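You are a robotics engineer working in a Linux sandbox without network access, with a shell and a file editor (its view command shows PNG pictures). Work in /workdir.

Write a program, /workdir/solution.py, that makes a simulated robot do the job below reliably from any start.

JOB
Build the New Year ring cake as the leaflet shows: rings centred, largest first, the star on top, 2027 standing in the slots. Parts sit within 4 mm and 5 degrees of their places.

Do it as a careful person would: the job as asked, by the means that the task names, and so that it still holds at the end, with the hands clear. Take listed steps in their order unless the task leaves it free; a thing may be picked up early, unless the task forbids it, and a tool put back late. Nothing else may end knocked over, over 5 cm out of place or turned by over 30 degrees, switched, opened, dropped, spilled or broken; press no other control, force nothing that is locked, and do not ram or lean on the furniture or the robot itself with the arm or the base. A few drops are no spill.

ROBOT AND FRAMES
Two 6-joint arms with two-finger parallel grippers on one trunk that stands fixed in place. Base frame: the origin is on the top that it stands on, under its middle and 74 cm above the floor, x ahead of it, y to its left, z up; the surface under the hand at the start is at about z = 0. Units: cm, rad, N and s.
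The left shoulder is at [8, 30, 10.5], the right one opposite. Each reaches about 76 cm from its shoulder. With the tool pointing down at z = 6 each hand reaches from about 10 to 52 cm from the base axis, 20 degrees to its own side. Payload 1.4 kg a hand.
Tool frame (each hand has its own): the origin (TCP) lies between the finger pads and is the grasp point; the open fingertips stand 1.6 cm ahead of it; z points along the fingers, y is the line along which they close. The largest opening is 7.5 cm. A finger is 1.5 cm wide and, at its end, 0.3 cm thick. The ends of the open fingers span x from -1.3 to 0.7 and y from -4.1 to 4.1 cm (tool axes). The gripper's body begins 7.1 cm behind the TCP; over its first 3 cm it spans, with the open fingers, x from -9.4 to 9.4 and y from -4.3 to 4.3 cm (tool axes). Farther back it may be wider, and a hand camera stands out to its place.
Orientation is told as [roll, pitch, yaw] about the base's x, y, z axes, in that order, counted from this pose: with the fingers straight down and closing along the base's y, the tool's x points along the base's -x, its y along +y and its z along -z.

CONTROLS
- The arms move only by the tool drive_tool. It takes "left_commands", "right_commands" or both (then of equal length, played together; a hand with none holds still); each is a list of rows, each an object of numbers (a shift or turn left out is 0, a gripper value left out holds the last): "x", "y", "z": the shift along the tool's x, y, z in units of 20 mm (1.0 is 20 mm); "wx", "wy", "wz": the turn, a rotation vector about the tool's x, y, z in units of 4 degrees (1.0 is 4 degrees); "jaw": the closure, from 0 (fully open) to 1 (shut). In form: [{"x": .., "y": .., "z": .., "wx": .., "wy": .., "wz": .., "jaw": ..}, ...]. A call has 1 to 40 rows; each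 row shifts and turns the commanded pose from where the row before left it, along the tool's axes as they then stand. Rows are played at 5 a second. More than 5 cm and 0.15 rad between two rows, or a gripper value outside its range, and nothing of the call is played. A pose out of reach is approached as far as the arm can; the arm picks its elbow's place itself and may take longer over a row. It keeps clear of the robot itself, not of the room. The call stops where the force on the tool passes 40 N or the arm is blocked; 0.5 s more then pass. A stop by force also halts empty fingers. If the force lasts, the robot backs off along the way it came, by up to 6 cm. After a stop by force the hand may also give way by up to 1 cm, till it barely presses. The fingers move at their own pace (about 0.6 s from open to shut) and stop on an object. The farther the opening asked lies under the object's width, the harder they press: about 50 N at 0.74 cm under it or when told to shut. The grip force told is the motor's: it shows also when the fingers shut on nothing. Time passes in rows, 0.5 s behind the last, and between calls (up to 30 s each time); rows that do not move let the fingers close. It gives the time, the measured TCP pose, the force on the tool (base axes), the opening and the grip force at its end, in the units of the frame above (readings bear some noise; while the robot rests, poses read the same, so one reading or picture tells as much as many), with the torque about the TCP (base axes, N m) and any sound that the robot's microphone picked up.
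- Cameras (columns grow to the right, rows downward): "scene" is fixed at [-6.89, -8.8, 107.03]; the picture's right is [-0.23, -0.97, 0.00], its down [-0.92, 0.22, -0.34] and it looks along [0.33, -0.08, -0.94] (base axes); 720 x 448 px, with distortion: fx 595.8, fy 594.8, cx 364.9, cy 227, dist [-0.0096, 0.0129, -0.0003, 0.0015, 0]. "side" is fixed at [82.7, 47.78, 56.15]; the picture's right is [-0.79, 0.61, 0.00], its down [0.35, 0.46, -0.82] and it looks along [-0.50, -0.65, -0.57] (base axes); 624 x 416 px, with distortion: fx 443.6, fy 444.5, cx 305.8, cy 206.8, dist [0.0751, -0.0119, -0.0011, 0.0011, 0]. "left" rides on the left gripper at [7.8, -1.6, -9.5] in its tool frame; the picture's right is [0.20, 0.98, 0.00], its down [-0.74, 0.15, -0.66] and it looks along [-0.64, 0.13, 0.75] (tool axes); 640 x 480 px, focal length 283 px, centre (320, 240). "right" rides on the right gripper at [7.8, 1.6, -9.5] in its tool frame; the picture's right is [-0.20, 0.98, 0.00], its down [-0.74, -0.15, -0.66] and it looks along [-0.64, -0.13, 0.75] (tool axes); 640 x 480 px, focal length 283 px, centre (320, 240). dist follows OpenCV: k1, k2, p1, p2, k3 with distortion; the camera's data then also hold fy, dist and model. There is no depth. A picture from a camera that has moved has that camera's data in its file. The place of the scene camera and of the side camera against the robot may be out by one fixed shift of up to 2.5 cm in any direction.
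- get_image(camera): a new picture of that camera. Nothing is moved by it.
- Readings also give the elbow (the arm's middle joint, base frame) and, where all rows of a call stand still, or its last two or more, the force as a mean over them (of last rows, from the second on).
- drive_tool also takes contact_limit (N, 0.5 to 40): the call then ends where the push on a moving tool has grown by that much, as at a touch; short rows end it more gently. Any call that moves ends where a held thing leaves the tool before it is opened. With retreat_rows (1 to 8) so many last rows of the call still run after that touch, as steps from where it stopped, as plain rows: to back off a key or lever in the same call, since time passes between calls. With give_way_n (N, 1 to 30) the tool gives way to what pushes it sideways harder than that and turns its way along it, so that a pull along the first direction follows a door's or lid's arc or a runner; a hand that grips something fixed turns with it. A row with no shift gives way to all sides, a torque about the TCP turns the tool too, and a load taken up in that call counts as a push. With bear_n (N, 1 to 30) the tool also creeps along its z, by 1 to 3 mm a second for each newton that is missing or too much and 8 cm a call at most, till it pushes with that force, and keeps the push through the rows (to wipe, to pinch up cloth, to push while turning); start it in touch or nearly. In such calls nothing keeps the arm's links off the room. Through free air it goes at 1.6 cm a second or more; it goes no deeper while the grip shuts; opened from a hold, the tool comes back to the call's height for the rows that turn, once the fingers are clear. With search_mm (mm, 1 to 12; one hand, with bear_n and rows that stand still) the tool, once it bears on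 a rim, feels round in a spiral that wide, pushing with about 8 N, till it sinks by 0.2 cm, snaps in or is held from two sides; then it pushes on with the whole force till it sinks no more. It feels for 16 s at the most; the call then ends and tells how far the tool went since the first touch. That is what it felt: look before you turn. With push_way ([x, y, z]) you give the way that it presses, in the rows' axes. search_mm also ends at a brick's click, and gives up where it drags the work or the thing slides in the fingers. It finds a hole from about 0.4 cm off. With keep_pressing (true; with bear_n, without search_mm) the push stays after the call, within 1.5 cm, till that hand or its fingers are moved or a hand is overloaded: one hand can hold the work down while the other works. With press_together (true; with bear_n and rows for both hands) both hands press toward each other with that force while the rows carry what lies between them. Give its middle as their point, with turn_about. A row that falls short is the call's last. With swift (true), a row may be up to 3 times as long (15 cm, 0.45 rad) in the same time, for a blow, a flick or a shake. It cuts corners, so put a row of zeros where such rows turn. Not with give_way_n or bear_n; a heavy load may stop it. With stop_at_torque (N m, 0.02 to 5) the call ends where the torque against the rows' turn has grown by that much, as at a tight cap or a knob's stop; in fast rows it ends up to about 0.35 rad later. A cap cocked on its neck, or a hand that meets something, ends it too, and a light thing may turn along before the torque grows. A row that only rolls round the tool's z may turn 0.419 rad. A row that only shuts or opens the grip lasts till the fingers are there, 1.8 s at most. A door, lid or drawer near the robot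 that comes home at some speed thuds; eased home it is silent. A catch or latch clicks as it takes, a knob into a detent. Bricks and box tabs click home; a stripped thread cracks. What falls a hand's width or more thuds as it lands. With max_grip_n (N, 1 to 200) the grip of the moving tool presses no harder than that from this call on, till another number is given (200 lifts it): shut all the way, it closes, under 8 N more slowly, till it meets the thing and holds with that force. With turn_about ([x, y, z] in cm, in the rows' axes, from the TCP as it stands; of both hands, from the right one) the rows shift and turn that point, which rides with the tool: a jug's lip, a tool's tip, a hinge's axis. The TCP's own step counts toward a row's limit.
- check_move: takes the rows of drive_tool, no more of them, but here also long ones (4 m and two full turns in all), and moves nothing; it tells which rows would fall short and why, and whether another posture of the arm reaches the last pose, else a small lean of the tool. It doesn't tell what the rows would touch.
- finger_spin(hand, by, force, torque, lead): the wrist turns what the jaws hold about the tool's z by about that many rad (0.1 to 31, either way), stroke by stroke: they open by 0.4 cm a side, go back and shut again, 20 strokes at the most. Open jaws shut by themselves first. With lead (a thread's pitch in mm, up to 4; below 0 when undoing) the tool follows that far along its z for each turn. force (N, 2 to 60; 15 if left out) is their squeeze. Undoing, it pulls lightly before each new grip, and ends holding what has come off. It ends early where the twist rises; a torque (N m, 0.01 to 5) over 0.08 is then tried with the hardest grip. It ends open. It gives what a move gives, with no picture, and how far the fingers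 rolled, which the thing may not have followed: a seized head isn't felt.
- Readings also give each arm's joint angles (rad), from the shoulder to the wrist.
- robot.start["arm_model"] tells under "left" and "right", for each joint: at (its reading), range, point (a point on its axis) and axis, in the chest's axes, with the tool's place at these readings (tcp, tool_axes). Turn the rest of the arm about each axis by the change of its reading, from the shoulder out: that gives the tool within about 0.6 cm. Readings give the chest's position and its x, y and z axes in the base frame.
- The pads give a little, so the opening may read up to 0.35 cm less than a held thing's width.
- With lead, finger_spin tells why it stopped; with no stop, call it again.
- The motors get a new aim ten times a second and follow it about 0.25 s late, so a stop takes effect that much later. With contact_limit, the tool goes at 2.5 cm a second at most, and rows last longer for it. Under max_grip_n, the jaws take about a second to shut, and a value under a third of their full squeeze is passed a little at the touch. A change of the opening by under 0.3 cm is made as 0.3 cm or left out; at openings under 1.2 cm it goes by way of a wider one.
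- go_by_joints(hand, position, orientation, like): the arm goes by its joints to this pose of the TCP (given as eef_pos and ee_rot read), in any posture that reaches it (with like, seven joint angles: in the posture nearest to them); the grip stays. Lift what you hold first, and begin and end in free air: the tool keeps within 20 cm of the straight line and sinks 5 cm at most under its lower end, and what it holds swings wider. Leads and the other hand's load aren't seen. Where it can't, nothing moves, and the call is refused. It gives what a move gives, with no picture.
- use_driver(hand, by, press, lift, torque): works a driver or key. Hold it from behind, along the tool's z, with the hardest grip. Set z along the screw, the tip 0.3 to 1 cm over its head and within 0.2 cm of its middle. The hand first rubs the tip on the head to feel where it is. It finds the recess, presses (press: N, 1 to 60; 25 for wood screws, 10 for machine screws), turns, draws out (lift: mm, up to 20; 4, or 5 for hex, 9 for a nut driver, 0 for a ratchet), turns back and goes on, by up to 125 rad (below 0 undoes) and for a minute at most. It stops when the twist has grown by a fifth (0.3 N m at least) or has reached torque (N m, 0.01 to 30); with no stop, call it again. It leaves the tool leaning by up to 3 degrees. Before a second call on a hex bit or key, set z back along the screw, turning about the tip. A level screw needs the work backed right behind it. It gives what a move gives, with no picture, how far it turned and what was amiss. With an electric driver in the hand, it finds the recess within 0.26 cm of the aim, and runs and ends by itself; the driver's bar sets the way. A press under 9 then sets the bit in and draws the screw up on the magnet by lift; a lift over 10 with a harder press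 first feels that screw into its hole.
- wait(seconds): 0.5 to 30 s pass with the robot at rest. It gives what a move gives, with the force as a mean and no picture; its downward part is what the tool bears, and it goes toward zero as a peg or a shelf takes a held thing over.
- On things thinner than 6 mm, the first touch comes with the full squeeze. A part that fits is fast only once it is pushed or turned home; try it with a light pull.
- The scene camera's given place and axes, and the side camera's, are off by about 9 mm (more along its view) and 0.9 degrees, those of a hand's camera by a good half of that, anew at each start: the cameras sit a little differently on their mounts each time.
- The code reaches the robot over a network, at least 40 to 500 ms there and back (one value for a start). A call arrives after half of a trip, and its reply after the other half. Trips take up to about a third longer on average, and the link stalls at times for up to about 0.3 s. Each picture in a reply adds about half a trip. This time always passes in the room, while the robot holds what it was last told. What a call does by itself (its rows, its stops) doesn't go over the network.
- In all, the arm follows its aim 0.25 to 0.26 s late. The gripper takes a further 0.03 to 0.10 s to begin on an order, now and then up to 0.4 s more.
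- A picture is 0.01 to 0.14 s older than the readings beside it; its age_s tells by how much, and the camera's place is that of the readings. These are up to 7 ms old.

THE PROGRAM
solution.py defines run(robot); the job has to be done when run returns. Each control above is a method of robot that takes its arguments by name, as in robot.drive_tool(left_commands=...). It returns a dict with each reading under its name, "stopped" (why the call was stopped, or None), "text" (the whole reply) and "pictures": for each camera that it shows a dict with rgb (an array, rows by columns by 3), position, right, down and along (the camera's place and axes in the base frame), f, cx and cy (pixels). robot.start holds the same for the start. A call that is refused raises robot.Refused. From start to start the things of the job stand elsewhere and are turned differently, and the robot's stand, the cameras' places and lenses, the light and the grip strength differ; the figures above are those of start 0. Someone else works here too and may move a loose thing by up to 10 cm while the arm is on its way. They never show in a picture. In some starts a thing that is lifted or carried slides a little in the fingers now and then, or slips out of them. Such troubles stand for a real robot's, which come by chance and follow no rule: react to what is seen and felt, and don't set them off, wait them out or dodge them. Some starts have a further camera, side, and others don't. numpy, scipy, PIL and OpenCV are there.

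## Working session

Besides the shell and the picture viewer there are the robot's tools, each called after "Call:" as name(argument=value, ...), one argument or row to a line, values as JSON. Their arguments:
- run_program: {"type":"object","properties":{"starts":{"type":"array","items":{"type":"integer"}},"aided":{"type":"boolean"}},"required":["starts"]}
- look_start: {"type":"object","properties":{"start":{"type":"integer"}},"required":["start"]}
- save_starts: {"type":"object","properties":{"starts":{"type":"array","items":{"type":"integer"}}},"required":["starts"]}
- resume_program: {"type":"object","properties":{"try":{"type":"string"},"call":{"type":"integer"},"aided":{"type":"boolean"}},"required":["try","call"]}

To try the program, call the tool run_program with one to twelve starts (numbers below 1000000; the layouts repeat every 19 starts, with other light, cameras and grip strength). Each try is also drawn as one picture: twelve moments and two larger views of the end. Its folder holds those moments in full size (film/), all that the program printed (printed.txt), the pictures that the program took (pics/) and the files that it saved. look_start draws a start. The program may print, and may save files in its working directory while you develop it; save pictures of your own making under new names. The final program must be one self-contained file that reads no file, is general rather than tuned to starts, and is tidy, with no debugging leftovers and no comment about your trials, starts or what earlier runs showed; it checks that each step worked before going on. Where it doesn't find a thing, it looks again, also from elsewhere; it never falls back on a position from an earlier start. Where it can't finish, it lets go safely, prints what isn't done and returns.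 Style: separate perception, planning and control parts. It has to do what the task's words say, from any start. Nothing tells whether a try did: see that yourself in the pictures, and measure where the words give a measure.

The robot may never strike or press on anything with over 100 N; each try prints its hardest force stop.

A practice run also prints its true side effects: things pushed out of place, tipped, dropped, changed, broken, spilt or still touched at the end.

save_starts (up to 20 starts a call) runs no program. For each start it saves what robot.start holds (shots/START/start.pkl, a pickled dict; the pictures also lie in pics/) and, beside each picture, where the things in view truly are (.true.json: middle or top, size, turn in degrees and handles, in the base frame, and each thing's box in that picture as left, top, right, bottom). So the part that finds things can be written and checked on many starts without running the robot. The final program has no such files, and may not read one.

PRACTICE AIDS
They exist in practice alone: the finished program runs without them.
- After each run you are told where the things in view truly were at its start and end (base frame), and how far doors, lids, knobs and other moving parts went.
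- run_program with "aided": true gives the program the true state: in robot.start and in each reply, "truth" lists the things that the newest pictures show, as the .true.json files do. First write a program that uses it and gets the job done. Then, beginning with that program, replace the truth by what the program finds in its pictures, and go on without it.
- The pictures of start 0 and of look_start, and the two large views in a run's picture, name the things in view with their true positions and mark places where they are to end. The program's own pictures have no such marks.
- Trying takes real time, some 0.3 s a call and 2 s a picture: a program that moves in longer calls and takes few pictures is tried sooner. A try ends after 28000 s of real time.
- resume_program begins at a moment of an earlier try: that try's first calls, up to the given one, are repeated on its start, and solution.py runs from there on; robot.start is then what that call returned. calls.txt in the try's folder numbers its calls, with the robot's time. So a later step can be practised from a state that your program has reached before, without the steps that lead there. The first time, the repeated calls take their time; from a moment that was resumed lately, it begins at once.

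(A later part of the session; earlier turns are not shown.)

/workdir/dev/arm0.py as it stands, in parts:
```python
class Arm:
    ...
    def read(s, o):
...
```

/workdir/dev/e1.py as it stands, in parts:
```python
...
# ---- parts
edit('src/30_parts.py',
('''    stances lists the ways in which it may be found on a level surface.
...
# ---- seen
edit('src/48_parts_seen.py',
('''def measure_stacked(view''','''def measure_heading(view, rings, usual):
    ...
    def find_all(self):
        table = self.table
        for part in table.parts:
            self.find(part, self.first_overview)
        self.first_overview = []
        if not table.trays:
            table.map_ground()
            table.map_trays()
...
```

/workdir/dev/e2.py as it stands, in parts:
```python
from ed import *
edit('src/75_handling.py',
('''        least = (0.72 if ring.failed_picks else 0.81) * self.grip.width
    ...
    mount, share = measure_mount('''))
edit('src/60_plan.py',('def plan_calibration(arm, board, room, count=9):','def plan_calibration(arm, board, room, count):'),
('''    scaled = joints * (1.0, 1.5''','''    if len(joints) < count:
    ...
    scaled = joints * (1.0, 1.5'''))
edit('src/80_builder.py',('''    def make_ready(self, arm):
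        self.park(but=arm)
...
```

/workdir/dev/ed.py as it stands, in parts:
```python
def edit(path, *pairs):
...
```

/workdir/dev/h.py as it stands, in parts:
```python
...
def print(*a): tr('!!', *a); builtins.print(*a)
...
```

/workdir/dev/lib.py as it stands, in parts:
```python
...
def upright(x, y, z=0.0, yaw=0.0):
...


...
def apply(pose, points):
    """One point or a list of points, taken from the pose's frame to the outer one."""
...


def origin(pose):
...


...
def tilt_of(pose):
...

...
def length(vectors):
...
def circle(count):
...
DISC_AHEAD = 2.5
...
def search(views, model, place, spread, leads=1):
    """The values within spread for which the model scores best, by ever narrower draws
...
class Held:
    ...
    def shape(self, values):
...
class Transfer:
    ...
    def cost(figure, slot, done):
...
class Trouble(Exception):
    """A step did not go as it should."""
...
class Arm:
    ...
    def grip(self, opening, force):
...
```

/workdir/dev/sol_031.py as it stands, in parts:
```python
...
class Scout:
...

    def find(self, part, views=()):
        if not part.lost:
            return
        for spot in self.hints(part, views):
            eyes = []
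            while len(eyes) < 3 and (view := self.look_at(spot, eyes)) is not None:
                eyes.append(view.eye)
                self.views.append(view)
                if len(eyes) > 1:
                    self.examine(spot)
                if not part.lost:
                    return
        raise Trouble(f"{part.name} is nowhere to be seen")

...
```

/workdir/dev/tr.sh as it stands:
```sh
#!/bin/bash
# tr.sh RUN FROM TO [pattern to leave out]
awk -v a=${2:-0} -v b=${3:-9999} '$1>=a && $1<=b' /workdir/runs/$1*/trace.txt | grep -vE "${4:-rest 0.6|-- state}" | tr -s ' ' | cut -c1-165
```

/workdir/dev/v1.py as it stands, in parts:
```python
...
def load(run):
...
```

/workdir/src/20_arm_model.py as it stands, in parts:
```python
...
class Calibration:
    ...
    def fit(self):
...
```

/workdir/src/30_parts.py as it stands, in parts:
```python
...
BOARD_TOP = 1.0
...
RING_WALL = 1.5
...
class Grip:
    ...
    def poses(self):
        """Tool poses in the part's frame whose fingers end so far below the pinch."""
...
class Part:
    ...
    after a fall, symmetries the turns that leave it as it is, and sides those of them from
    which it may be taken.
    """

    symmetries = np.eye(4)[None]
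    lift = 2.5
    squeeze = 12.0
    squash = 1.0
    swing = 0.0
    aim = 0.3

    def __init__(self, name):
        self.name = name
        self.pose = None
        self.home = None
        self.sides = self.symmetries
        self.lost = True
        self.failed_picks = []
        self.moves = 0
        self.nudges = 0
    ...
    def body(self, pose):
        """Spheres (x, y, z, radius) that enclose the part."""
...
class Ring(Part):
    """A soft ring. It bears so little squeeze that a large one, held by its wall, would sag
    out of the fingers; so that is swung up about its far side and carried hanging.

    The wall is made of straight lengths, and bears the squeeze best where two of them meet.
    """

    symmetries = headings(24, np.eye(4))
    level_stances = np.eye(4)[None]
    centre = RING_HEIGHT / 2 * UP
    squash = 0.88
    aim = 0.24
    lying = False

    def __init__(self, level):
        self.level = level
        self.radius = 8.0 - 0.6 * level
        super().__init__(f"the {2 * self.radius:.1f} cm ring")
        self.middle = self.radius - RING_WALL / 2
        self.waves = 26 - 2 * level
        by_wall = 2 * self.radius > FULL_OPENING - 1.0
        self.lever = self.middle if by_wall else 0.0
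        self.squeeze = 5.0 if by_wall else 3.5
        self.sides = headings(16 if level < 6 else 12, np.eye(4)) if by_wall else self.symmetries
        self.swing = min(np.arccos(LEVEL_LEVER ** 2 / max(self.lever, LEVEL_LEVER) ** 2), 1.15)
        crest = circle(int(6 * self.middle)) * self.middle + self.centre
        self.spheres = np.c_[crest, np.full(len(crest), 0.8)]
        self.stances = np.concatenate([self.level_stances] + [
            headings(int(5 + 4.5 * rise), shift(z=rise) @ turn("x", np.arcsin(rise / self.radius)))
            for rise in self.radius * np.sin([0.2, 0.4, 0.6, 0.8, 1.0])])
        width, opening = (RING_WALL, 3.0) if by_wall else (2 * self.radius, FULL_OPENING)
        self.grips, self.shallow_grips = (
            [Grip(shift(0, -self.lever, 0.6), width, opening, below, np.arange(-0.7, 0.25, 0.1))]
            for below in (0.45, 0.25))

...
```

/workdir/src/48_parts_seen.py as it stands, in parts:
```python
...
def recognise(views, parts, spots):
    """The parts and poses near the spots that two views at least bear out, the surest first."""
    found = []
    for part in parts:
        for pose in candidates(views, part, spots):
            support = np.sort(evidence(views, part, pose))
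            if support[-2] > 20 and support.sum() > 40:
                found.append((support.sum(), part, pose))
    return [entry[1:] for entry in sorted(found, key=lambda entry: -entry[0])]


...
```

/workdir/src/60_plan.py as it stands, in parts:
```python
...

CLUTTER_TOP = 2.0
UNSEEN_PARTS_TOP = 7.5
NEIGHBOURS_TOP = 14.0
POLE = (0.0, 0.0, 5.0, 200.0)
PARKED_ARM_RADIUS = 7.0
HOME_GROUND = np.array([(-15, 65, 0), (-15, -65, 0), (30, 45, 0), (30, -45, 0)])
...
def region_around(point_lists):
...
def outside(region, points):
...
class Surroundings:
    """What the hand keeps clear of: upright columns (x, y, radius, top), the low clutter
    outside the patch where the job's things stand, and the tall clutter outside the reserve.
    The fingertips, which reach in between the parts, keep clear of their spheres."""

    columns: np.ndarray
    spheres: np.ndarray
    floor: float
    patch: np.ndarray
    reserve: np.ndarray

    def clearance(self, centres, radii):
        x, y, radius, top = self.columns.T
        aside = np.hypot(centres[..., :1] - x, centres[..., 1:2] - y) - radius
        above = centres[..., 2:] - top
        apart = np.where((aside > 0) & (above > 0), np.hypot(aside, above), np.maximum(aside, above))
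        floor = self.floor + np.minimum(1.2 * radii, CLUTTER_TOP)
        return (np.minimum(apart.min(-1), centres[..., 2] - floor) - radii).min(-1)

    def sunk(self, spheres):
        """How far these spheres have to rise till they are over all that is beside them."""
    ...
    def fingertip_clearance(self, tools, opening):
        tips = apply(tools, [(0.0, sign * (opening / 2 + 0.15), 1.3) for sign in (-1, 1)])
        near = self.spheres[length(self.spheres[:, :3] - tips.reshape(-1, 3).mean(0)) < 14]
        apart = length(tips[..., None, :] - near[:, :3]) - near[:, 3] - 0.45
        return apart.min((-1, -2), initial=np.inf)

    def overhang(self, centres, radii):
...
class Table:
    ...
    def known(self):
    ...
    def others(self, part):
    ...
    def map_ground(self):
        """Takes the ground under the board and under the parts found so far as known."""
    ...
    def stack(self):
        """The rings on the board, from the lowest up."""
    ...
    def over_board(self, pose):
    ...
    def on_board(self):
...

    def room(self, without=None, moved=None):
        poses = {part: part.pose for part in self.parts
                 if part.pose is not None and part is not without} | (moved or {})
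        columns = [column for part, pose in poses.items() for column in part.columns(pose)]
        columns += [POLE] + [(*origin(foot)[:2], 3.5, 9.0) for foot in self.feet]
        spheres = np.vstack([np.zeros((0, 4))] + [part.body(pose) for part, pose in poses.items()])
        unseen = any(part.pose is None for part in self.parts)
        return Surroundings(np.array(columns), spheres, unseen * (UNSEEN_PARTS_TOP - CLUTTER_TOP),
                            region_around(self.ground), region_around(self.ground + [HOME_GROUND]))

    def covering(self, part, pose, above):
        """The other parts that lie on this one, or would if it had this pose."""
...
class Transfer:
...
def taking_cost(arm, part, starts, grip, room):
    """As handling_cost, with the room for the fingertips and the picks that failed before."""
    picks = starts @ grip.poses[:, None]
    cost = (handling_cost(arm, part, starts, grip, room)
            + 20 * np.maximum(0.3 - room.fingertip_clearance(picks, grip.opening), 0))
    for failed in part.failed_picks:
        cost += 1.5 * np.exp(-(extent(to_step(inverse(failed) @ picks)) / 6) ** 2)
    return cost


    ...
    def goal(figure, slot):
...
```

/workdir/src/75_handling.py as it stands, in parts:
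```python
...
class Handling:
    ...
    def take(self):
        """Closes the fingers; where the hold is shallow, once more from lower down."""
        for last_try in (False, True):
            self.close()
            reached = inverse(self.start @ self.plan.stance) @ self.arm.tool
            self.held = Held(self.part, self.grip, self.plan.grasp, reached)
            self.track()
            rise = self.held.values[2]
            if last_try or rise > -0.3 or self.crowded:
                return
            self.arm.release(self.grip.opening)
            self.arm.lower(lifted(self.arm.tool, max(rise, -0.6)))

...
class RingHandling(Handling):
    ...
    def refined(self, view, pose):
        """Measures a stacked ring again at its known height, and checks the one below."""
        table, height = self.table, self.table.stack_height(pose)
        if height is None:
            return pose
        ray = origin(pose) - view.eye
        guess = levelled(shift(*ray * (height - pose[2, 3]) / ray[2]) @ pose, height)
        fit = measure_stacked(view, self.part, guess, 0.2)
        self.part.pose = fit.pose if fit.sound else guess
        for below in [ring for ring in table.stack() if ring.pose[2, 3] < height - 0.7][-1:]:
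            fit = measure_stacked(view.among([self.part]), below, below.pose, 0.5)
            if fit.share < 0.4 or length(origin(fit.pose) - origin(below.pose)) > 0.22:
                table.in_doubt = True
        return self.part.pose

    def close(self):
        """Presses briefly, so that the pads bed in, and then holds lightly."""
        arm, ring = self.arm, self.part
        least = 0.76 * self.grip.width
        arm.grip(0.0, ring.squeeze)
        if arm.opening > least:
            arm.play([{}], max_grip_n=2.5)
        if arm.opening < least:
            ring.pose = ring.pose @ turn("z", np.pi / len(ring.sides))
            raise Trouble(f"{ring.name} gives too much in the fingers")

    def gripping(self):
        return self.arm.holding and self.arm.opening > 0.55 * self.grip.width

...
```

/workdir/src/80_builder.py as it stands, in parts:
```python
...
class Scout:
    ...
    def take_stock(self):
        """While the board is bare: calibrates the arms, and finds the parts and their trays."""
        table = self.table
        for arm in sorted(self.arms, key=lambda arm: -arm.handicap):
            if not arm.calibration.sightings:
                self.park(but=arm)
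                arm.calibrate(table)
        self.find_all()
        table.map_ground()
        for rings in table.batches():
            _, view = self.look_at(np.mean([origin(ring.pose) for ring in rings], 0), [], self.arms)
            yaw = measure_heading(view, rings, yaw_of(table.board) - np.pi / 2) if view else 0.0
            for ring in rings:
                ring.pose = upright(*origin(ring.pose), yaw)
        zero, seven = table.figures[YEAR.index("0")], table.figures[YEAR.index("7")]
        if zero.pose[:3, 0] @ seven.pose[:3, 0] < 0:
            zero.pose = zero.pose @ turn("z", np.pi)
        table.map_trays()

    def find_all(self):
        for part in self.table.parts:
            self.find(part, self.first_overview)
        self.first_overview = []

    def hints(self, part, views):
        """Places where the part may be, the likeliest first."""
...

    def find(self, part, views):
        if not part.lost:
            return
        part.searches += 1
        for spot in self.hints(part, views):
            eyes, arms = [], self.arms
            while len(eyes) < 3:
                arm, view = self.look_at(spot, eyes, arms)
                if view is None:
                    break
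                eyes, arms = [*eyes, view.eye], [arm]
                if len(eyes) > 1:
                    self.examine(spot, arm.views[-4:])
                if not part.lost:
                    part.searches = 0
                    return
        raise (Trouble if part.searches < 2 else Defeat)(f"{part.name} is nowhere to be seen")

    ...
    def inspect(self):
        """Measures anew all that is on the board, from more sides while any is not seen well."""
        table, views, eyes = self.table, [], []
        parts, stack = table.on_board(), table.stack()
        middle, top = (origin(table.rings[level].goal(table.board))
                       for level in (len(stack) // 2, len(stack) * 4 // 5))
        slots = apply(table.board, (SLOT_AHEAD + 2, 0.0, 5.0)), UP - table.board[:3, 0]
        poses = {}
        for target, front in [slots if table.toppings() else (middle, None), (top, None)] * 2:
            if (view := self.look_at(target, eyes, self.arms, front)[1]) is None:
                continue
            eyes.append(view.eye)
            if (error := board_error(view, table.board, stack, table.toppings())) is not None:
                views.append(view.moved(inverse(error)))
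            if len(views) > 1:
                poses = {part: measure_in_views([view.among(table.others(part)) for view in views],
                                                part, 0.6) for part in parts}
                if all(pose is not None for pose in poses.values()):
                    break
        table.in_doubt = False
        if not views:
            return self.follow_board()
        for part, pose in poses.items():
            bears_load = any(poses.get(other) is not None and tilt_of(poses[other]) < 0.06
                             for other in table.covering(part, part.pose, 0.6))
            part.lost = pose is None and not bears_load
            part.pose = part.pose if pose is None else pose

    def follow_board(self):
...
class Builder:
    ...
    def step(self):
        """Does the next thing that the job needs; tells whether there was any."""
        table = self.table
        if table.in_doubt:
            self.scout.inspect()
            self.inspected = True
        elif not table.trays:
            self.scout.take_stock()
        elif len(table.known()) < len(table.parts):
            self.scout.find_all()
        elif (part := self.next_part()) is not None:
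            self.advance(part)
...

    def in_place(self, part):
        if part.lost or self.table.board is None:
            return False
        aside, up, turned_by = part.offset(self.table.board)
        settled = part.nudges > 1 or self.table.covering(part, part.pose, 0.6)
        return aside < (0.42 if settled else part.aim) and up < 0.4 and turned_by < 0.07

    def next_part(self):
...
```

```bash
cd /workdir; grep -n "def backward" -A32 src/20_arm_model.py; grep -n "class Fit" -A25 src/40_view.py; python3 - <<'E'
import cv2,numpy as np
ims=[cv2.imread(__import__('glob').glob(f'/workdir/shots/{k}/pics/*scene*.png')[0]) for k in (0,2,6,17)]
h=min(i.shape[0] for i in ims);w=min(i.shape[1] for i in ims);ims=[i[:h,:w] for i in ims]
cv2.imwrite('/workdir/v/a.png',np.vstack([np.hstack(ims[:2]),np.hstack(ims[2:])]))
E
```

```text
55:def backward(tool):
56-    """The joint angles for a tool pose (elbow up); NaN where it is out of reach."""
57-    wrist = tool @ inverse(WRIST_TO_TOOL)
58-    x, y, z = np.moveaxis(origin(wrist), -1, 0)
59-    azimuth = np.arctan2(y, x)
60-    axes = turn("z", -azimuth) @ wrist
61-    pitch = np.arctan2(axes[..., 0, 1], axes[..., 2, 1]) % (2 * np.pi)
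62-    swing = np.arccos(np.clip(axes[..., 1, 1], -1, 1))
63-    roll = np.arctan2(axes[..., 1, 0], -axes[..., 1, 2])
64-    out = np.hypot(x, y) - SHOULDER[0] - WRIST_LINK * np.sin(pitch)
65-    up = z - SHOULDER[1] - WRIST_LINK * np.cos(pitch)
66-    cosine = (out ** 2 + up ** 2 - UPPER_ARM ** 2 - FOREARM ** 2) / (2 * UPPER_ARM * FOREARM)
67-    bend = np.arccos(np.where(np.abs(cosine) < 1, cosine, np.nan))
68-    lift = np.arctan2(out, up) - np.arctan2(FOREARM * np.sin(bend),
69-                                            UPPER_ARM + FOREARM * np.cos(bend))
70-    elbow = bend + FOREARM_CRANK
71-    return np.stack([azimuth, lift, elbow, pitch - lift - elbow, swing, roll], -1)
72-
73-
74-def joint_margin(joints):
75-    """How far (rad) a posture is from a joint's stop or from the stretched elbow."""
76-    low = JOINT_LOW + np.array([0, 0, FOREARM_CRANK + 0.25, 0, 0.3, 0])
77-    high = JOINT_HIGH - np.array([0, 0, 0.15, 0, 0.3, 0])
78-    margin = np.minimum(joints - low, high - joints).min(-1)
79-    return np.where(np.isnan(margin), -1.0, margin)
80-
81-
82-def self_clearance(joints):
83-    """How far the hand is from where the robot would stop it for the arm's own shoulder."""
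84-    frames = link_frames(joints)
85-    spheres = np.array([(x, y, -5.5, 1.7) for x in (-7.8, -4.3, -0.9) for y in (-3.4, 0.0, 3.4)]
86-                       + [(8.4, y, -10.1, 0.7) for y in (-1.7, 1.7)]
87-                       + [(3.5, 0, -10.5, 1.7), (-1.3, 0, -12.0, 4.0), (-4.4, 0, -17.0, 4.5)])
204:class Fit:
205-    """A measured pose, and how many of the outline's visible points bear it out."""
206-
207-    pose: np.ndarray
208-    values: np.ndarray
209-    covariance: np.ndarray = None
210-    count: int = 0
211-    share: float = 0.0
212-    support: float = 0.0
213-
214-    @property
215-    def sound(self):
216-        return self.share > 0.55 and self.count > 25
217-
218-
219-def scan(view, image, pixels, normals, reach, margin):
220-    """The image along each normal, in half pixels, out to reach and a margin more."""
221-    offsets = np.arange(-reach - margin, reach + margin + 0.01, 0.5)
222-    return view.sample(image, pixels[:, None] + normals[:, None] * offsets[:, None])
223-
224-
225-def find_peaks(values):
226-    """For each scan, the offset (px) of its peak from its middle, and the peak's height."""
227-    best = values.argmax(1)
228-    inner = np.clip(best, 1, values.shape[1] - 2)
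229-    before, peak, after = (values[np.arange(len(best)), inner + k] for k in (-1, 0, 1))
```

View /workdir/v/a.png

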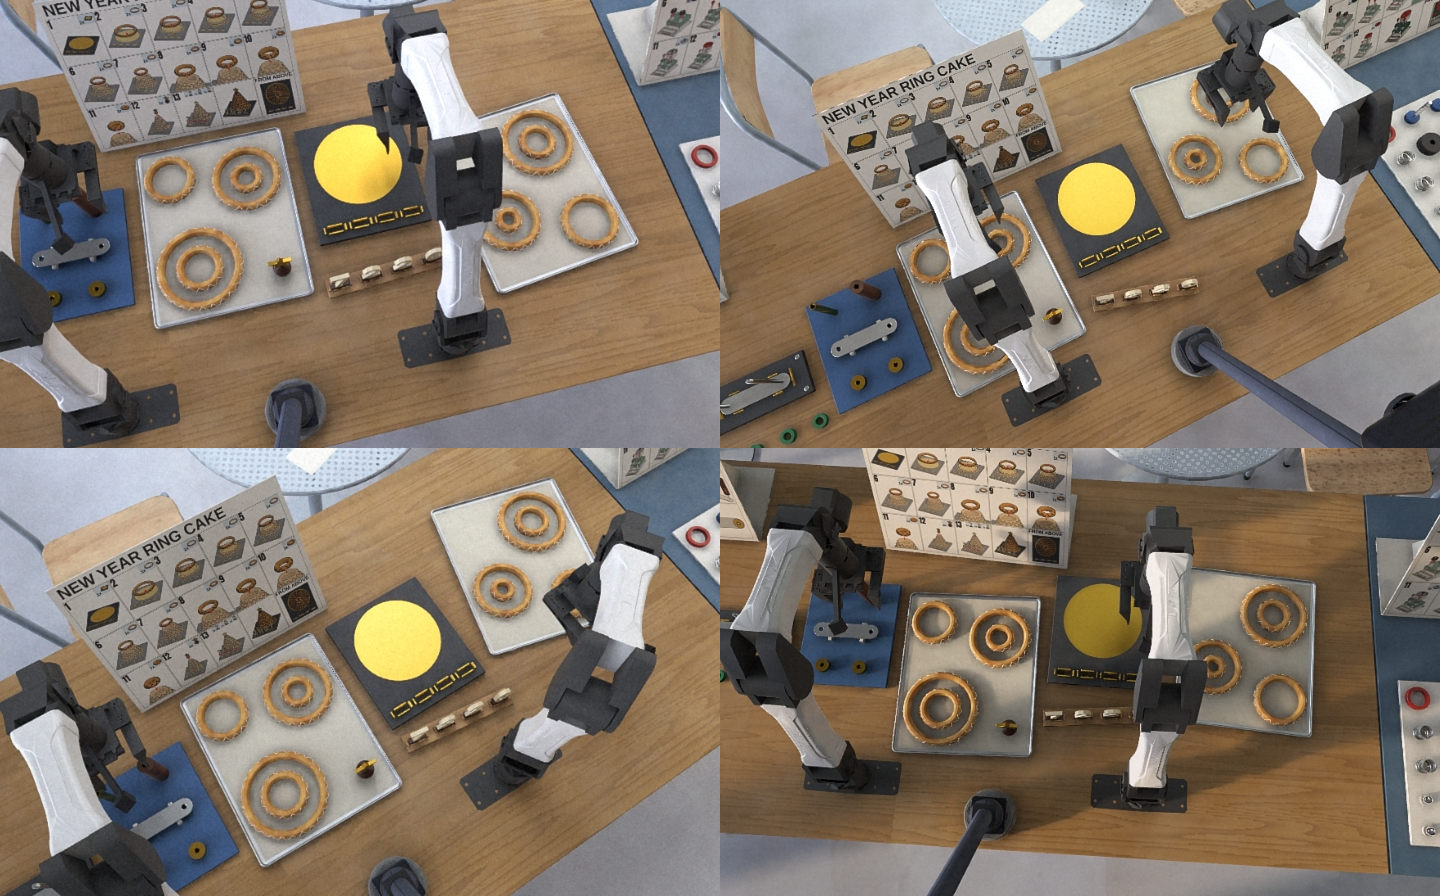

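```bash
cd /workdir; python3 - <<'E'
import glob,re,numpy as np
rows=[]
for f in sorted(glob.glob('runs/04[1-9]*/trace.txt')):
    L=open(f).read().split('\n');last=None
    for l in L:
        if ' recognise' in l: last=l
        m=re.search(r'found (.*?) \[(.*?)\] Y\S+ err \[(.*?)\]',l)
        if m and last:
            name=m[1].replace(' cm ring','').split()[-1]
            ev=[list(map(int,x.split(':')[1].split('/'))) for x in last.split()[3:] if x.split(':')[0]==name]
            ev=[e for e in ev if len(e)>1 and sorted(e)[-2]>20 and sum(e)>40]
            if not ev: continue
            e=max(ev,key=sum);err=np.linalg.norm(list(map(float,m[3].split())));z=float(m[2].split()[2])
            rows.append((err,name,e,z,f.split('/')[1]))
print(len(rows))
for r in rows:
    if r[0]>1.2 or min(r[2])<-3 or r[3]<-.2: print('%.1f'%r[0],*r[1:])
E
cat /tmp/q1.txt; grep -n "found a figure 2" -B1 runs/049_start211*/trace.txt | head -8 | cut -c1-200
```

```text
73
34.1 2 [0, 0, 25, 76] -2.39 049_start211
43.9 0 [45, -13, 44, -16] 2.08 049_start211
 0 16.0R3 14.8R2 13.6R3 12.4R1 11.2R1 10.0R8c0.6 8.8R0 7.6R1 6.4R1 5.2R1 starR2 7R0 2R0 0R0 2R0 4s
 1 16.0R2 14.8R3 13.6R2 12.4R1 11.2R1 10.0R5c0.6 8.8R0 7.6R1 6.4R1 5.2R1 starR6c0.2 7R0 2R0 0R2o0.8t0.10 2R0 5s
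 2 16.0L3 14.8R3 13.6L1 12.4R3 11.2R3 10.0L1 8.8L1 7.6R2 6.4L1 5.2R3 starL11 starL3 2L0 0L0 2L0 7L0 9s
 3 16.0R2 14.8R2 13.6R3 12.4R1 11.2R1 10.0L14 10.0R2 8.8R0 7.6R1 6.4R1 5.2R1 starR2 7R0 2R0 0R1 2R0 6s
 4 16.0R2 14.8R4 13.6R3 12.4R1 11.2R1 10.0R8c0.6 8.8R0 7.6R1 6.4R1 5.2R1 starR2 7R0 2R0 0R1o0.1 2R0 6s
 5 16.0R3 14.8R2 13.6R3 12.4R1 11.2R1 10.0R8c0.6 8.8R0 7.6R1 6.4R1 5.2R1 starR2 7R0 2R0 0R0 2R0 4s
 6 16.0R1 14.8R4 13.6R1 12.4R1 11.2R1 10.0R2 8.8R0 7.6R1 6.4R1 5.2R1 starR2 0R1o0.5 7R0 2R1 2R2o0.5t0.10 6s
 7 16.0R2 14.8R4 13.6R2 12.4R1 11.2R1 10.0R8c0.6 8.8R0 7.6R2 6.4R1 5.2R1 starR2 7R0 2R0 0R1 2R0 4s
 8 16.0R2 14.8R2 13.6R2 12.4R1 11.2R1 10.0R5c0.6 8.8R0 7.6R1 6.4R1 5.2R1 starR2 7R0 2R0 0R1o0.3 2R0 4s
 9 16.0R3 14.8R3 13.6R3 12.4R1 11.2R1 10.0L14 10.0R3 8.8R1 7.6R1 6.4R1 5.2R1 starR2 7R0 2R0 0R1o0.1 2R0 5s
10 16.0R1 14.8R3 13.6R1 12.4R1 11.2R1 10.0R2 8.8R0 7.6R1 6.4R1 5.2R1 starR2 0R4o0.8t0.20 7R0 2R1 2R3o0.7t0.20 6s
11 16.0L2 14.8R4 13.6L2 12.4R3 11.2R4 10.0L1 8.8L1 7.6R3 6.4L1 5.2L3 starL4fo0.7 2L0 0L1 2L0 7L0 5s
12 16.0R2 14.8R3 13.6R3 12.4R1 11.2R1 10.0L15 10.0R3 8.8R0 7.6R1 6.4R1 5.2R1 starR2 7R0 2R0 0R1o0.2 2R0 6s
13 16.0R3 14.8R4 13.6R3 12.4R1 11.2R1 10.0R7c0.6 8.8R0 7.6R1 6.4R1 5.2R1 starR2 7R0 2R0 0R3o0.1t0.10 2R0 5s
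11- 130     #22 recognise 2:-4/0/-4/84 2:0/0/25/76 2:-4/0/-9/69 2:-20/0/49/-12
12: 130       found a figure 2 [11.12 42.84 -2.39] Y1 err [-3.03 33.82 -3.24] T11/0
--
24- 195     #29 recognise 2:0/0/39/44 2:0/0/41/23 2:0/0/0/27
25: 195       found a figure 2 [13.89  8.1   0.72] Y-14 err [-0.19 -0.36 -0.08] T0/0
--
461-1417     #233 recognise 2:0/0/35/55 2:0/0/34/55
462:1417       found a figure 2 [12.14  2.03  0.87] Y-14 err [-0.16 -0.45  0.07] T0/0
```

```bash
cd /workdir; python3 - <<'E'
import glob,re,numpy as np
P=[];N=[]
for f in sorted(glob.glob('runs/04[1-9]*/trace.txt')):
    L=open(f).read().split('\n');cur=None;last=None
    for i,l in enumerate(L):
        m=re.match(r'\s*(\d+) the (\S+) cm ring (\w+) cost.*\[(.*)\] -> \[(.*)\]',l)
        if m:
            a,b=(np.array(list(map(float,x.split()))) for x in (m[4],m[5]))
            cur=dict(run=f.split('/')[1],t=int(m[1]),d=float(m[2]),nudge=np.linalg.norm(a-b)<1,was=np.linalg.norm((a-b)[:2]),moved=[],tr=[])
            if cur['nudge']: N.append(cur)
        elif ' cost ' in l: cur=None
        if cur is None: continue
        m=re.search(r'rest 0.5 .*OFF \[(.*?)\]',l)
        if m: cur['true']=np.array(list(map(float,m[1].split())))
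        m=re.search(r'judged \[(.*?)\]',l)
        if m and 'true' in cur: cur['judged']=np.array(list(map(float,m[1].split())))[:2];P.append(cur)
        if 'MOVED' in l: cur['moved'].append(l.split()[4])
        if '!!' in l: cur['tr'].append(l[-70:-40])
P=[p for p in P if np.linalg.norm(p['true'])<2]
J=np.array([p['judged'] for p in P]);T=np.array([p['true'] for p in P]);D=np.array([p['d'] for p in P])
print(len(P))
for d in sorted(set(D),reverse=True):
    k=D==d;e=np.linalg.norm(J[k]-T[k],axis=1);t=np.linalg.norm(T[k],axis=1);j=np.linalg.norm(J[k],axis=1)
    print(d,k.sum(),'meas err rms %.2f max %.2f | true rms %.2f >.3:%d >.4:%d | judged>.24:%d >.3:%d'%(np.sqrt((e**2).mean()),e.max(),np.sqrt((t**2).mean()),(t>.3).sum(),(t>.4).sum(),(j>.24).sum(),(j>.3).sum()),'moved',sum(bool(p['moved']) for p in P if p['d']==d))
for n in N: print(n['run'],n['t'],n['d'],'%.2f'%n['was'],'->',('%.2f'%np.linalg.norm(n['true'])) if 'true' in n else '?',n['moved'],n['tr'])
E
dev/sum.sh 049 | grep -E "==|END"
```

```text
118
16.0 16 meas err rms 0.05 max 0.08 | true rms 0.13 >.3:1 >.4:0 | judged>.24:2 >.3:1 moved 0
14.8 17 meas err rms 0.06 max 0.09 | true rms 0.20 >.3:2 >.4:0 | judged>.24:6 >.3:5 moved 3
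13.6 10 meas err rms 0.05 max 0.10 | true rms 0.15 >.3:0 >.4:0 | judged>.24:1 >.3:0 moved 0
12.4 11 meas err rms 0.06 max 0.10 | true rms 0.14 >.3:0 >.4:0 | judged>.24:0 >.3:0 moved 0
11.2 11 meas err rms 0.06 max 0.12 | true rms 0.15 >.3:1 >.4:0 | judged>.24:2 >.3:1 moved 0
10.0 11 meas err rms 0.10 max 0.25 | true rms 0.14 >.3:0 >.4:0 | judged>.24:2 >.3:0 moved 0
8.8 11 meas err rms 0.06 max 0.11 | true rms 0.16 >.3:1 >.4:0 | judged>.24:1 >.3:0 moved 0
7.6 10 meas err rms 0.17 max 0.49 | true rms 0.09 >.3:0 >.4:0 | judged>.24:1 >.3:1 moved 0
6.4 10 meas err rms 0.08 max 0.14 | true rms 0.22 >.3:1 >.4:1 | judged>.24:2 >.3:1 moved 0
5.2 11 meas err rms 0.09 max 0.18 | true rms 0.16 >.3:1 >.4:0 | judged>.24:1 >.3:0 moved 0
046_start23 244 16.0 0.31 -> 0.14 [] []
048_start21 454 16.0 0.73 -> 0.11 [] []
048_start21 756 11.2 0.29 -> ? [] [' 790 !! Trouble: the 11']
048_start21 1846 5.2 0.45 -> 0.06 [] []
049_start210 589 10.0 0.26 -> 0.03 [] []
049_start211 349 14.8 0.30 -> 0.16 [] []
049_start215 288 14.8 0.29 -> 0.00 [] []
049_start219 510 10.0 0.30 -> 0.11 [] []
049_start219 654 7.6 0.35 -> 0.94 [] [' 678 !! Trou', ' 935 !! Trouble', '1183 !! Giving up', '5.2 cm ring, the star, a figur']
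049_start220 547 11.2 0.41 -> 0.10 [] []
049_start220 687 8.8 0.26 -> 0.30 [] []
049_start220 838 6.4 0.34 -> 0.20 [] []
049_start220 935 5.2 0.26 -> 0.32 [] []
049_start222 268 16.0 0.74 -> 0.00 [] []
049_start222 783 16.0 0.41 -> 0.22 [] []
049_start226 307 14.8 0.34 -> ? [] ['e held thing left the tool; th']
049_start226 607 16.0 0.70 -> ? [] ['e held thing left the tool; th']
== 049_start210
END mm: 1 2 2 1 1 0 0 1 1 0 1 1 1 1 1 | moves 16 lowers 22 1149 cpu 144
== 049_start211
END mm: 1 3 1 1 1 2 1 1 2 1 2 2 0 1 1 | moves 23 lowers 36 1604 cpu 270
== 049_start215
END mm: 1 1 1 1 1 0 2 1 1 1 1 1 1 1 1 | moves 16 lowers 22  910 cpu 111
== 049_start219
END mm: 1 2 2 0 0 1 1 9 227z-12.0 263z-13.4 271z-13.8Y2 96z-0.4Y-3 151z-0.4Y-3 84z-0.4Y-3 174z-0.4Y-3 | moves 12 lowers 12 1202 cpu 282
== 049_start220
END mm: 2 2 1 1 1 1 3 0 2 0 1 1 1 1 1 | moves 20 lowers 28 1353 cpu 126
== 049_start222
END mm: 3 2 1 1 1 1 0 1 1 2 1Y-4 1 1 1 1 | moves 20 lowers 28 1751 cpu 291
== 049_start223
END mm: 0 0 1 1 2 1 0 0 1 0 0 1 0 1 1 | moves 15 lowers 25 1102 cpu 187
== 049_start226
END mm: 1 2 4 1 0 2 1 0 2 1 1Y-2 0 1 0 1 | moves 25 lowers 35 1716 cpu 231
```

```bash
cd /workdir; grep -H "MOVED almond" runs/04[6-9]*/trace.txt | tr -s ' ' | cut -c6-150 | awk '{k=$1 $6; if(!(k in s)){s[k]=1; print}}' | head -30; dev/tr.sh 049_start226 860 1120 'rest |-- state|seat|lowered|look_at|recognise' | cut -c1-140 | head -48
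```

```text
046_start21/trace.txt: 325 ** MOVED almond ring16.0 [39.0, 4.0, 1.9] -166.0 -> [39.5, 4.3, 1.9] -167.0 tilt 0
046_start23/trace.txt: 317 ** MOVED almond ring16.0 [43.9, -20.9, 1.9] -165.0 -> [43.2, -20.2, 1.9] -165.0 tilt 0
046_start30/trace.txt: 266 ** MOVED almond ring16.0 [40.7, 4.6, 1.9] -166.0 -> [40.6, 4.0, 1.9] -165.0 tilt 0
049_start211/trace.txt: 958 ** MOVED almond ring5.2 [39.1, 4.0, 14.5] -77.0 -> [39.1, 3.7, 14.5] -77.0 tilt 0
049_start220/trace.txt:1016 ** MOVED almond ring5.2 [40.9, 4.6, 14.5] -74.0 -> [40.9, 4.9, 14.5] -75.0 tilt 0
049_start222/trace.txt: 347 ** MOVED almond ring16.0 [44.0, -21.0, 1.9] -155.0 -> [43.7, -20.3, 1.9] -154.0 tilt 0
049_start226/trace.txt: 591 ** MOVED almond ring7.6 [46.6, -58.6, 1.1] -94.0 -> [46.3, -59.0, 1.1] -95.0 tilt 0
 862 #101 held 0.67 1.19/3 [ 0.34 -0.04 0.03 -0.03 -0.02 -0.02 0.87] err [ 0.55 -0.71 -0.21] T1/2 OFF [-1.4 1.54] z-0.1 T2 Y80
 868 #102 held 0.79 1.19/2 [ 0.34 -0.03 -0.01 -0.05 -0.01 -0.02 0.87] err [ 0.52 -0.82 -0.16] T2/3 OFF [0.1 0.04] z-0.4 T3 Y79
 868 tip 0.34 hover 0.24
 874 stacked 14.8 0.73/154 [0.07 0.03] err [-0. -0.05 0. ] T0/0
 874 stacked 16.0 0.84/81 [-0.08 -0. ] err [ 0.1 0. -0.14] T0/0
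 874 judged [ 0.1 -0.01 0. ] board 1.00/89
 874 the 13.6 cm ring right cost 1.7 width 1.5 pitch -0.2 [37.54 2.05 0.4 ] -> [ 42.84 -20.22 4. ]
 899 #106 held 0.91 1.43/2 [-0. -0.01 0.15 -0.01 0. 0.01 0.92] err [-0.09 0.61 0.08] T0/0 
 907 #107 held 0.87 1.35/2 [-0.02 -0.02 0.03 0.01 -0.01 0.01 0.88] err [0.04 0.39 0.69] T64/65 
 913 #108 held 0.86 1.36/3 [-0.01 -0.01 0.07 0. -0.02 0. 0.88] err [0.1 0.29 0.4 ] T65/66 OFF [-2.8 -4.26] z0.2 T66 Y-35
 920 #109 held 0.83 1.36/3 [-0.02 -0.01 0.01 -0.03 -0.01 -0.01 0.87] err [ 0.39 0.79 -0.15] T1/2 OFF [-1. -1.46] z-0.1 T2 Y-31
 928 #110 held 0.63 1.36/3 [-0.02 0.04 0.01 -0.02 0.02 -0.01 0.88] err [0.29 0.68 0.23] T1/4 OFF [0.1 0.04] z-0.4 T4 Y-30
 931 #111 held 0.91 1.35/2 [-0.03 -0. -0.07 -0.04 0. 0. 0.88] err [ 0.41 0.58 -0.17] T2/3 OFF [0.1 0.04] z-0.3 T3 Y-29
 931 tip 0.38 hover 0.18
 937 stacked 13.6 0.87/200 [-0.09 0.06] err [ 0.04 -0.02 0. ] T0/0
 937 stacked 14.8 0.74/107 [ 0.05 -0.11] err [0.01 0.01 0. ] T0/0
 937 judged [0.14 0.12 0. ] board 0.99/107
 937 the 12.4 cm ring right cost 1.3 width 1.5 pitch -0.2 [ 33.51 -44.85 0.4 ] -> [ 42.84 -20.22 5.4 ]
 957 #115 held 0.90 1.43/2 [ 0.01 -0.02 0.22 -0.02 -0. -0.01 0.91] err [-0.03 -0.63 -0.21] T0/0 
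 965 #116 held 0.90 1.41/2 [ 0.01 -0.04 0.15 0.01 0.01 -0.01 0.9 ] err [-0.07 -0.36 0.41] T60/61 
 970 #117 held 0.73 1.41/2 [ 0.01 -0.03 0.17 0. 0.01 -0.01 0.9 ] err [ 0.13 -0.24 0.32] T60/61 OFF [-3.6 2.34] z-0.8 T61 Y20
 978 #118 held 0.67 1.41/2 [ 0.17 -0.04 0.01 -0.04 0.01 0.02 0.9 ] err [ 0.48 -0.39 -0.27] T2/3 OFF [-1.2 0.84] z0.0 T3 Y38
 984 #119 held 0.67 1.41/2 [ 0.16 -0.01 -0.03 -0.06 0.02 0.02 0.9 ] err [ 0.51 -0.38 -0.08] T3/4 OFF [-0.1 -0.06] z-0.3 T4 Y36
 989 #120 held 0.67 1.40/1 [ 0.22 0. -0.06 -0.04 0. 0.04 0.91] err [ 0.37 -0.3 -0.24] T1/2 OFF [ 0. -0.06] z-0.1 T2 Y35
 994 #121 held 0.68 1.41/2 [ 0.22 -0. -0.06 -0.06 0.01 0.04 0.91] err [ 0.46 -0.38 -0.1 ] T3/3 OFF [0. 0.04] z-0.3 T3 Y35
 994 tip 0.45 hover 0.19
1001 stacked 12.4 0.85/181 [0.06 0.02] err [-0.04 -0.06 0. ] T0/0
1001 stacked 13.6 0.45/49 [ 0.07 -0.15] err [ 0.06 -0.06 0. ] T0/0
1001 judged [ 0.06 -0.02 0. ] board 1.00/85
1001 the 11.2 cm ring right cost 1.2 width 1.5 pitch -0.2 [ 27.15 -59.14 0.4 ] -> [ 42.84 -20.22 6.8 ]
1025 #125 held 0.92 1.47/2 [-0.08 -0. 0.16 0. 0.03 0.01 0.93] err [ 0.14 -0.26 -0.06] T1/0 
1033 #126 held 0.88 1.40/2 [-0.09 -0. 0.11 -0. 0.03 0.01 0.91] err [ 0.2 -0.24 0.2 ] T50/51 
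1040 #127 held 0.90 1.40/2 [ 0.02 -0.02 0.2 0.01 0.01 0. 0.88] err [-0.02 0.52 0.29] T50/51 OFF [-1.8 -2.96] z-0.1 T51 Y76
1047 #128 held 0.76 1.40/2 [ 0. -0.02 0.09 -0.05 0.02 0.01 0.88] err [ 0.24 0.57 -0.15] T3/3 OFF [-0.8 -1.16] z-0.1 T3 Y84
1053 #129 held 0.89 1.40/2 [ 0.01 -0.02 0.07 -0.08 0. 0.01 0.88] err [ 0.16 0.54 -0.13] T4/4 OFF [0.3 0.14] z-0.4 T4 Y84
1058 #130 held 0.88 1.40/2 [ 0.01 -0.03 0.05 -0.08 0. 0.01 0.87] err [ 0.29 0.54 -0.08] T4/5 OFF [0.2 0.14] z-0.5 T5 Y84
1062 #131 held 0.87 1.40/2 [ 0.01 -0.03 0.05 -0.06 0.01 0.01 0.88] err [ 0.25 0.47 -0.15] T3/4 OFF [0. 0.04] z-0.3 T4 Y84
1062 tip 0.37 hover 0.30
1068 stacked 11.2 0.90/178 [-0.11 0.07] err [-0.02 0.05 0. ] T0/0
1068 stacked 12.4 0.90/113 [0.02 0.16] err [0.04 0.04 0. ] T0/0
1068 judged [-0.02 0.09 0. ] board 1.00/88
1068 the 10.0 cm ring right cost 3.2 width 1.5 pitch -0.6 [40.34 16.75 0.4 ] -> [ 42.84 -20.22 8.2 ]
1094 #135 held 0.88 1.41/2 [-0.15 -0.03 0.07 -0.01 0.02 0.03 0.92] err [-0.23 0.42 0.25] T1/0 
1101 #136 held 0.87 1.40/2 [-0.09 -0.03 -0.15 -0.03 -0.02 0.03 0.92] err [-0.15 0.32 0.41] T38/38 
1108 #137 held 0.87 1.40/2 [-0.07 -0.01 -0.14 -0.03 -0.02 0.01 0.91] err [ 0.14 0.33 -0.09] T36/36 OFF [-0.3 -2.16] z0.3 T36 Y-52
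1113 #138 held 0.75 1.40/1 [-0.08 -0.01 -0.22 -0.03 0. 0.01 0.88] err [ 0.06 0.56 -0.24] T1/1 OFF [-0.2 -1.06] z0.1 T1 Y-45
1120 #139 held 0.84 1.27/4 [-0.08 0. -0.21 -0.04 0. 0.01 0.86] err [ 0.13 0.47 -0.29] T2/1 OFF [-0.1 0.14] z0.0 T1 Y-45
1120 tip 0.38 hover 0.10
```

```bash
cd /workdir/dev; python3 - <<'E'
from v1 import *
for run in ('049_start226','049_start222','049_start220','049_start211','049_start210'):
    L=load(run);last={}
    print(run)
    for i,e in enumerate(L):
        T=e['truth']
        if 'slate cake board' not in T: continue
        B=T['slate cake board'];b=upright(*B['centre'][:2],0,np.radians(B['yaw']+90));g=apply(b,(DISC_AHEAD,0,0))
        for k,t in T.items():
            if 'ring' not in k or e.get('part') is None: continue
            lev=round((16-float(k[11:]))/1.2)
            d=np.array(t['centre'][:2])-g[:2]
            if length(d)>2: continue
            if lev!=e['part'] and k in last and length(d-last[k])>.12: print('  ',int(e['time']),i,k[7:],last[k],d,'while part',e['part'],e['tag'])
            if lev==e['part'] or k not in last or length(d-last[k])>.12: last[k]=d
E
grep inspected ../runs/049_start226*/trace.txt | tail -3; grep END ../runs/049_start226*/trace.txt | head -4
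```

```text
049_start226
   344 50 ring16.0 [ 0.   -0.06] [0.1  0.04] while part 1 look_at
   930 111 ring14.8 [0.1  0.04] [ 0.2  -0.06] while part 2 track
   994 121 ring13.6 [0.1  0.14] [0.1  0.34] while part 3 track
   1061 131 ring12.4 [0.1  0.04] [-0.1   0.04] while part 4 track
049_start222
   346 50 ring16.0 [0. 0.] [-0.4  0.7] while part 1 track
   359 51 ring16.0 [-0.4  0.7] [0.3 0.3] while part 1 look_at
   1443 197 ring5.2 [0.  0.1] [-0.1  0.2] while part 10 track
049_start220
   1017 159 ring5.2 [ 0.3 -0.1] [0.2 0.2] while part 10 track
   1023 161 ring5.2 [0.2 0.2] [0.1 0.3] while part 10 track
   1046 165 ring5.2 [0.1 0.3] [0.1 0.1] while part 10 track
   1052 167 ring5.2 [0.1 0.1] [0. 0.] while part 10 track
049_start211
   503 77 ring13.6 [0.   0.04] [-0.1  -0.06] while part 3 track
   603 92 ring12.4 [ 0.   -0.16] [-0.1  -0.06] while part 4 track
   960 158 ring5.2 [0.1  0.24] [-0.1  -0.06] while part 10 track
049_start210
   391 55 ring14.8 [ 0.   -0.07] [ 0.1  -0.17] while part 2 track
1620    inspected #226 16.0:0.12 14.8:0.19 13.6:0.42 12.4:0.15 11.2:0.25 10.0:0.36 8.8:0.14 7.6:0.19 6.4:0.10 5.2:0.21 star:0.34 2:0.01 0:0.10 2:0.01 7:0.16
1660    inspected #233 16.0:0.12 14.8:0.18 13.6:0.40 12.4:0.13 11.2:0.17 10.0:0.34 8.8:0.13 7.6:0.15 6.4:0.10 5.2:0.28 star:0.34 2:0.02 0:0.11 2:0.01 7:0.20
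1700    inspected #240 16.0:0.12 14.8:0.18 13.6:0.42 12.4:0.13 11.2:0.21 10.0:0.35 8.8:0.11 7.6:0.18 6.4:0.08 5.2:0.21 star:0.32 2:0.04 0:0.10 2:0.03 7:0.21
1716 END the 16.0 cm ring OFF [-0.1   0.04] z0.0 T0 Y-70
1716 END the 14.8 cm ring OFF [ 0.2  -0.06] z0.0 T0 Y79
1716 END the 13.6 cm ring OFF [0.1  0.34] z0.0 T0 Y-30
1716 END the 12.4 cm ring OFF [-0.1   0.04] z0.0 T0 Y35
```

```bash
cd /workdir; tail -5 /tmp/q1.txt; cat dev/ed.py; python3 - <<'E'
import sys; sys.path.insert(0,'dev')
from ed import edit
edit('src/20_arm_model.py',
('''    """The joint angles for a tool pose (elbow up); NaN where it is out of reach."""''',
 '''    """The joint angles for a tool pose (elbow up). A pose just out of reach is approached
    with the arm stretched; one well out of reach gives NaN."""'''),
('''    bend = np.arccos(np.where(np.abs(cosine) < 1, cosine, np.nan))''',
 '''    bend = np.arccos(np.where((-1 < cosine) & (cosine < 1.1), np.minimum(cosine, 0.995), np.nan))'''))
edit('src/30_parts.py',
('''    swing = 0.0
    aim = 0.3
''','''    swing = 0.0
    aim = 0.3
    shallowest = 0.3
'''),
('''    The wall is made of straight lengths, and bears the squeeze best where two of them meet.
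    """''','''    The wall is made of straight lengths, and bears the squeeze best where two of them meet.
    Where it is tightly curved it is frail, and is not taken again without good need.
    """'''),
('''    aim = 0.24
''','''    aim = 0.27
'''),
('''        self.squeeze = 5.0 if by_wall else 3.5
''',''),
('''        crest = circle(int(6 * self.middle))''','''        self.squeeze = 5.0 if self.swing else 3.5
        if by_wall and not self.swing:
            self.squeeze, self.aim, self.shallowest = 3.0, 0.31, 0.42
        crest = circle(int(6 * self.middle))'''),
('(RING_WALL, 3.0) if by_wall','(RING_WALL, 2.92) if by_wall'))
edit('src/48_parts_seen.py',
('''    """The parts and poses near the spots that two views at least bear out, the surest first."""''',
 '''    """The parts and poses near the spots that two views at least bear out and none belies,
    the surest first."""'''),
('''            if support[-2] > 20 and support.sum() > 40:
''','''            if support[-2] > 20 and support[0] > -10 and part.body(pose)[:, 2].min() > -0.7:
'''))
edit('src/60_plan.py',
('''CLUTTER_TOP = 2.0
''','''CLUTTER_TOP = 2.0
RIM_TOP = 1.5
RIM_BELT = (1.4, 4.6)
'''),
('''    The fingertips, which reach in between the parts, keep clear of their spheres."""''',
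 '''    The fingertips, which reach in between the parts, keep clear of their spheres, and of
    the belt round each tray's rings in which its rim runs."""'''),
('''    reserve: np.ndarray

''','''    reserve: np.ndarray
    trays: list

'''),
('''        return apart.min((-1, -2), initial=np.inf)
''','''        clearance = apart.min(-1, initial=np.inf)
        for tray in self.trays:
            out = outside(tray, tips)
            rim = np.max([RIM_BELT[0] - out, out - RIM_BELT[1], tips[..., 2] - RIM_TOP], 0)
            clearance = np.minimum(clearance, rim)
        return clearance.min(-1)
'''),
('''                            region_around(self.ground), region_around(self.ground + [HOME_GROUND]))''',
 '''                            region_around(self.ground), region_around(self.ground + [HOME_GROUND]),
                            self.trays)'''),
('''    def room(self, without=None, moved=None):''','''    def left_on_board(self):
        """The parts on the board, and the lost ones that were last seen resting there."""
        return [part for part in self.parts if part.pose is not None and self.over_board(part.pose)
                and not (part.lost and part.pose[2, 3] < BOARD_TOP)]

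    def above(self, part):
        """The parts that are stacked higher than this one."""
        return [other for other in self.others(part) if other.pose[2, 3] > part.pose[2, 3] + 0.3
                and length((origin(other.pose) - origin(part.pose))[:2]) < 2.5]

    def room(self, without=None, moved=None):'''),
('cost += 1.5 * np.exp(','cost += 2.5 * np.exp('))
edit('src/75_handling.py',
('if last_try or rise > -0.3 or self.crowded:','if last_try or rise > -self.part.shallowest or self.crowded:'),
('''            if fit.share < 0.4 or length(origin(fit.pose) - origin(below.pose)) > 0.22:
                table.in_doubt = True
''','''            moved, aside = (length((origin(fit.pose) - origin(other))[:2])
                            for other in (below.pose, below.goal(table.board)))
            table.in_doubt |= fit.share < 0.4 or moved > 0.22 or aside > 0.33
'''),
('''            raise Trouble(f"{ring.name} gives too much in the fingers")
''','''            raise Trouble(f"{ring.name} gives too much in the fingers")
        if arm.opening > self.grip.width + 0.25:
            raise Trouble(f"the fingers have closed on more than {ring.name}")
'''))
edit('src/80_builder.py',
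('''        self.find_all()
        table.map_ground()
''','''        for part in table.parts:
            if part.lost:
                self.find(part, self.first_overview)
        table.map_ground()
'''),
('''    def find_all(self):
        for part in self.table.parts:
            self.find(part, self.first_overview)
        self.first_overview = []

''',''),
('''    def find(self, part, views):
        if not part.lost:
            return
        part.searches += 1
''','''    def find(self, part, views=()):
        """Looks for a lost part till it turns up, or another that may be lying on it."""
'''),
('''                if not part.lost:
                    part.searches = 0
                    return
''','''                if not part.lost or part.pose is not None and self.table.in_doubt:
                    part.searches = 0
                    return
        part.searches += 1
'''),
('parts, stack = table.on_board(), table.stack()','parts, stack = table.left_on_board(), table.stack()'),
('''            bears_load = any(poses.get(other) is not None and tilt_of(poses[other]) < 0.06
                             for other in table.covering(part, part.pose, 0.6))
            part.lost = pose is None and not bears_load
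            part.pose = part.pose if pose is None else pose
''','''            part.lost, part.pose = pose is None, part.pose if pose is None else pose
        for part in poses:
            part.lost &= not any(tilt_of(other.pose) < 0.06 for other in table.above(part))
'''),
('''        elif len(table.known()) < len(table.parts):
            self.scout.find_all()
''','''        elif lost := [part for part in table.parts if part.lost]:
            self.scout.find(lost[0])
'''),
('''    def in_place(self, part):
''','''    def in_place(self, part):
        """Whether the part is near enough to its place; the aim is closer while it lies free."""
'''),
('''        settled = part.nudges > 1 or self.table.covering(part, part.pose, 0.6)
        return aside < (0.42 if settled else part.aim) and up < 0.4 and turned_by < 0.07
''','''        load = len(self.table.above(part))
        limit = 0.37 + 0.01 * load if load or part.nudges > 1 else part.aim
        return aside < limit and up < 0.4 and turned_by < 0.07
'''))
E
grep -n "def find" -A22 src/80_builder.py | sed -n 1,60p | tail -32
```

```text
14 16.0R1 14.8R3 13.6R2 12.4R1 11.2R1 10.0R3 8.8R0 7.6R1 6.4R1 5.2R1 starR2 0R4o0.1t0.20 7R0 2R8o0.5t0.42 2R2o0.3t0.10 9s
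15 16.0R1 14.8R2 13.6R1 12.4R1 11.2R1 10.0R2 8.8R0 7.6R0 6.4R1 5.2R1 starR2 0R3o0.3t0.10 7R0 2R6o0.4t0.30 2R1o0.4 8s
16 16.0R3 14.8R3 13.6R2 12.4R1 11.2R1 10.0R6c0.6 8.8R0 7.6R1 6.4R1 5.2R1 starR2 7R0 2R0 0R0 2R0 4s
17 16.0R2 14.8R3 13.6R2 12.4R1 11.2R1 10.0R3 8.8R0 7.6R1 6.4R1 5.2R1 starR10 starR2 7R0 2R0 0R0 2R0 7s
18 16.0R2 14.8R4 13.6R3 12.4R1 11.2R1 10.0L15 10.0R3 8.8R1 7.6R1 6.4R1 5.2R1 starR2 7R0 2R1 0R1 2R0 5s
def edit(path, *pairs):
    path='/workdir/'+path
    s=open(path).read()
    for a,b in pairs:
        assert s.count(a)>=1, (path,a)
        s=s.replace(a,b)
    open(path,'w').write(s)
def cut(path,a,b,new):
    path='/workdir/'+path
    s=open(path).read();i=s.index(a);j=s.index(b,i) if b else len(s)
    open(path,'w').write(s[:i]+new+s[j:])
55-            scores = spot_ring(view, ring, spots)
56-            if scores.max() > 0.88:
57-                ring.pose = shift(*spots[scores > scores.max() - 0.02].mean(0))
58-                ring.lost = False
59-        table.map_ground()
60-        self.first_overview = [(camera, view)]
61-        distances = [length(origin(arm.foot) - origin(table.board)) for arm in self.arms]
62-        for arm, distance in zip(self.arms, distances):
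--
104:    def find(self, part, views=()):
105-        """Looks for a lost part till it turns up, or another that may be lying on it."""
106-        for spot in self.hints(part, views):
107-            eyes, arms = [], self.arms
108-            while len(eyes) < 3:
109-                arm, view = self.look_at(spot, eyes, arms)
110-                if view is None:
111-                    break
112-                eyes, arms = [*eyes, view.eye], [arm]
113-                if len(eyes) > 1:
114-                    self.examine(spot, arm.views[-4:])
115-                if not part.lost or part.pose is not None and self.table.in_doubt:
116-                    part.searches = 0
117-                    return
118-        part.searches += 1
119-        raise (Trouble if part.searches < 2 else Defeat)(f"{part.name} is nowhere to be seen")
120-
121-    def look_at(self, target, eyes, arms, front=None):
122-        """The arm that can look at the target best, and its view; None if it is out of reach."""
123-        self.mind_the_time()
124-        room = self.table.room()
125-        (cost, joints), arm = min(((plan_view(arm, target, eyes, room, front), arm)
126-                                   for arm in arms), key=lambda plan: plan[0][0])
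```

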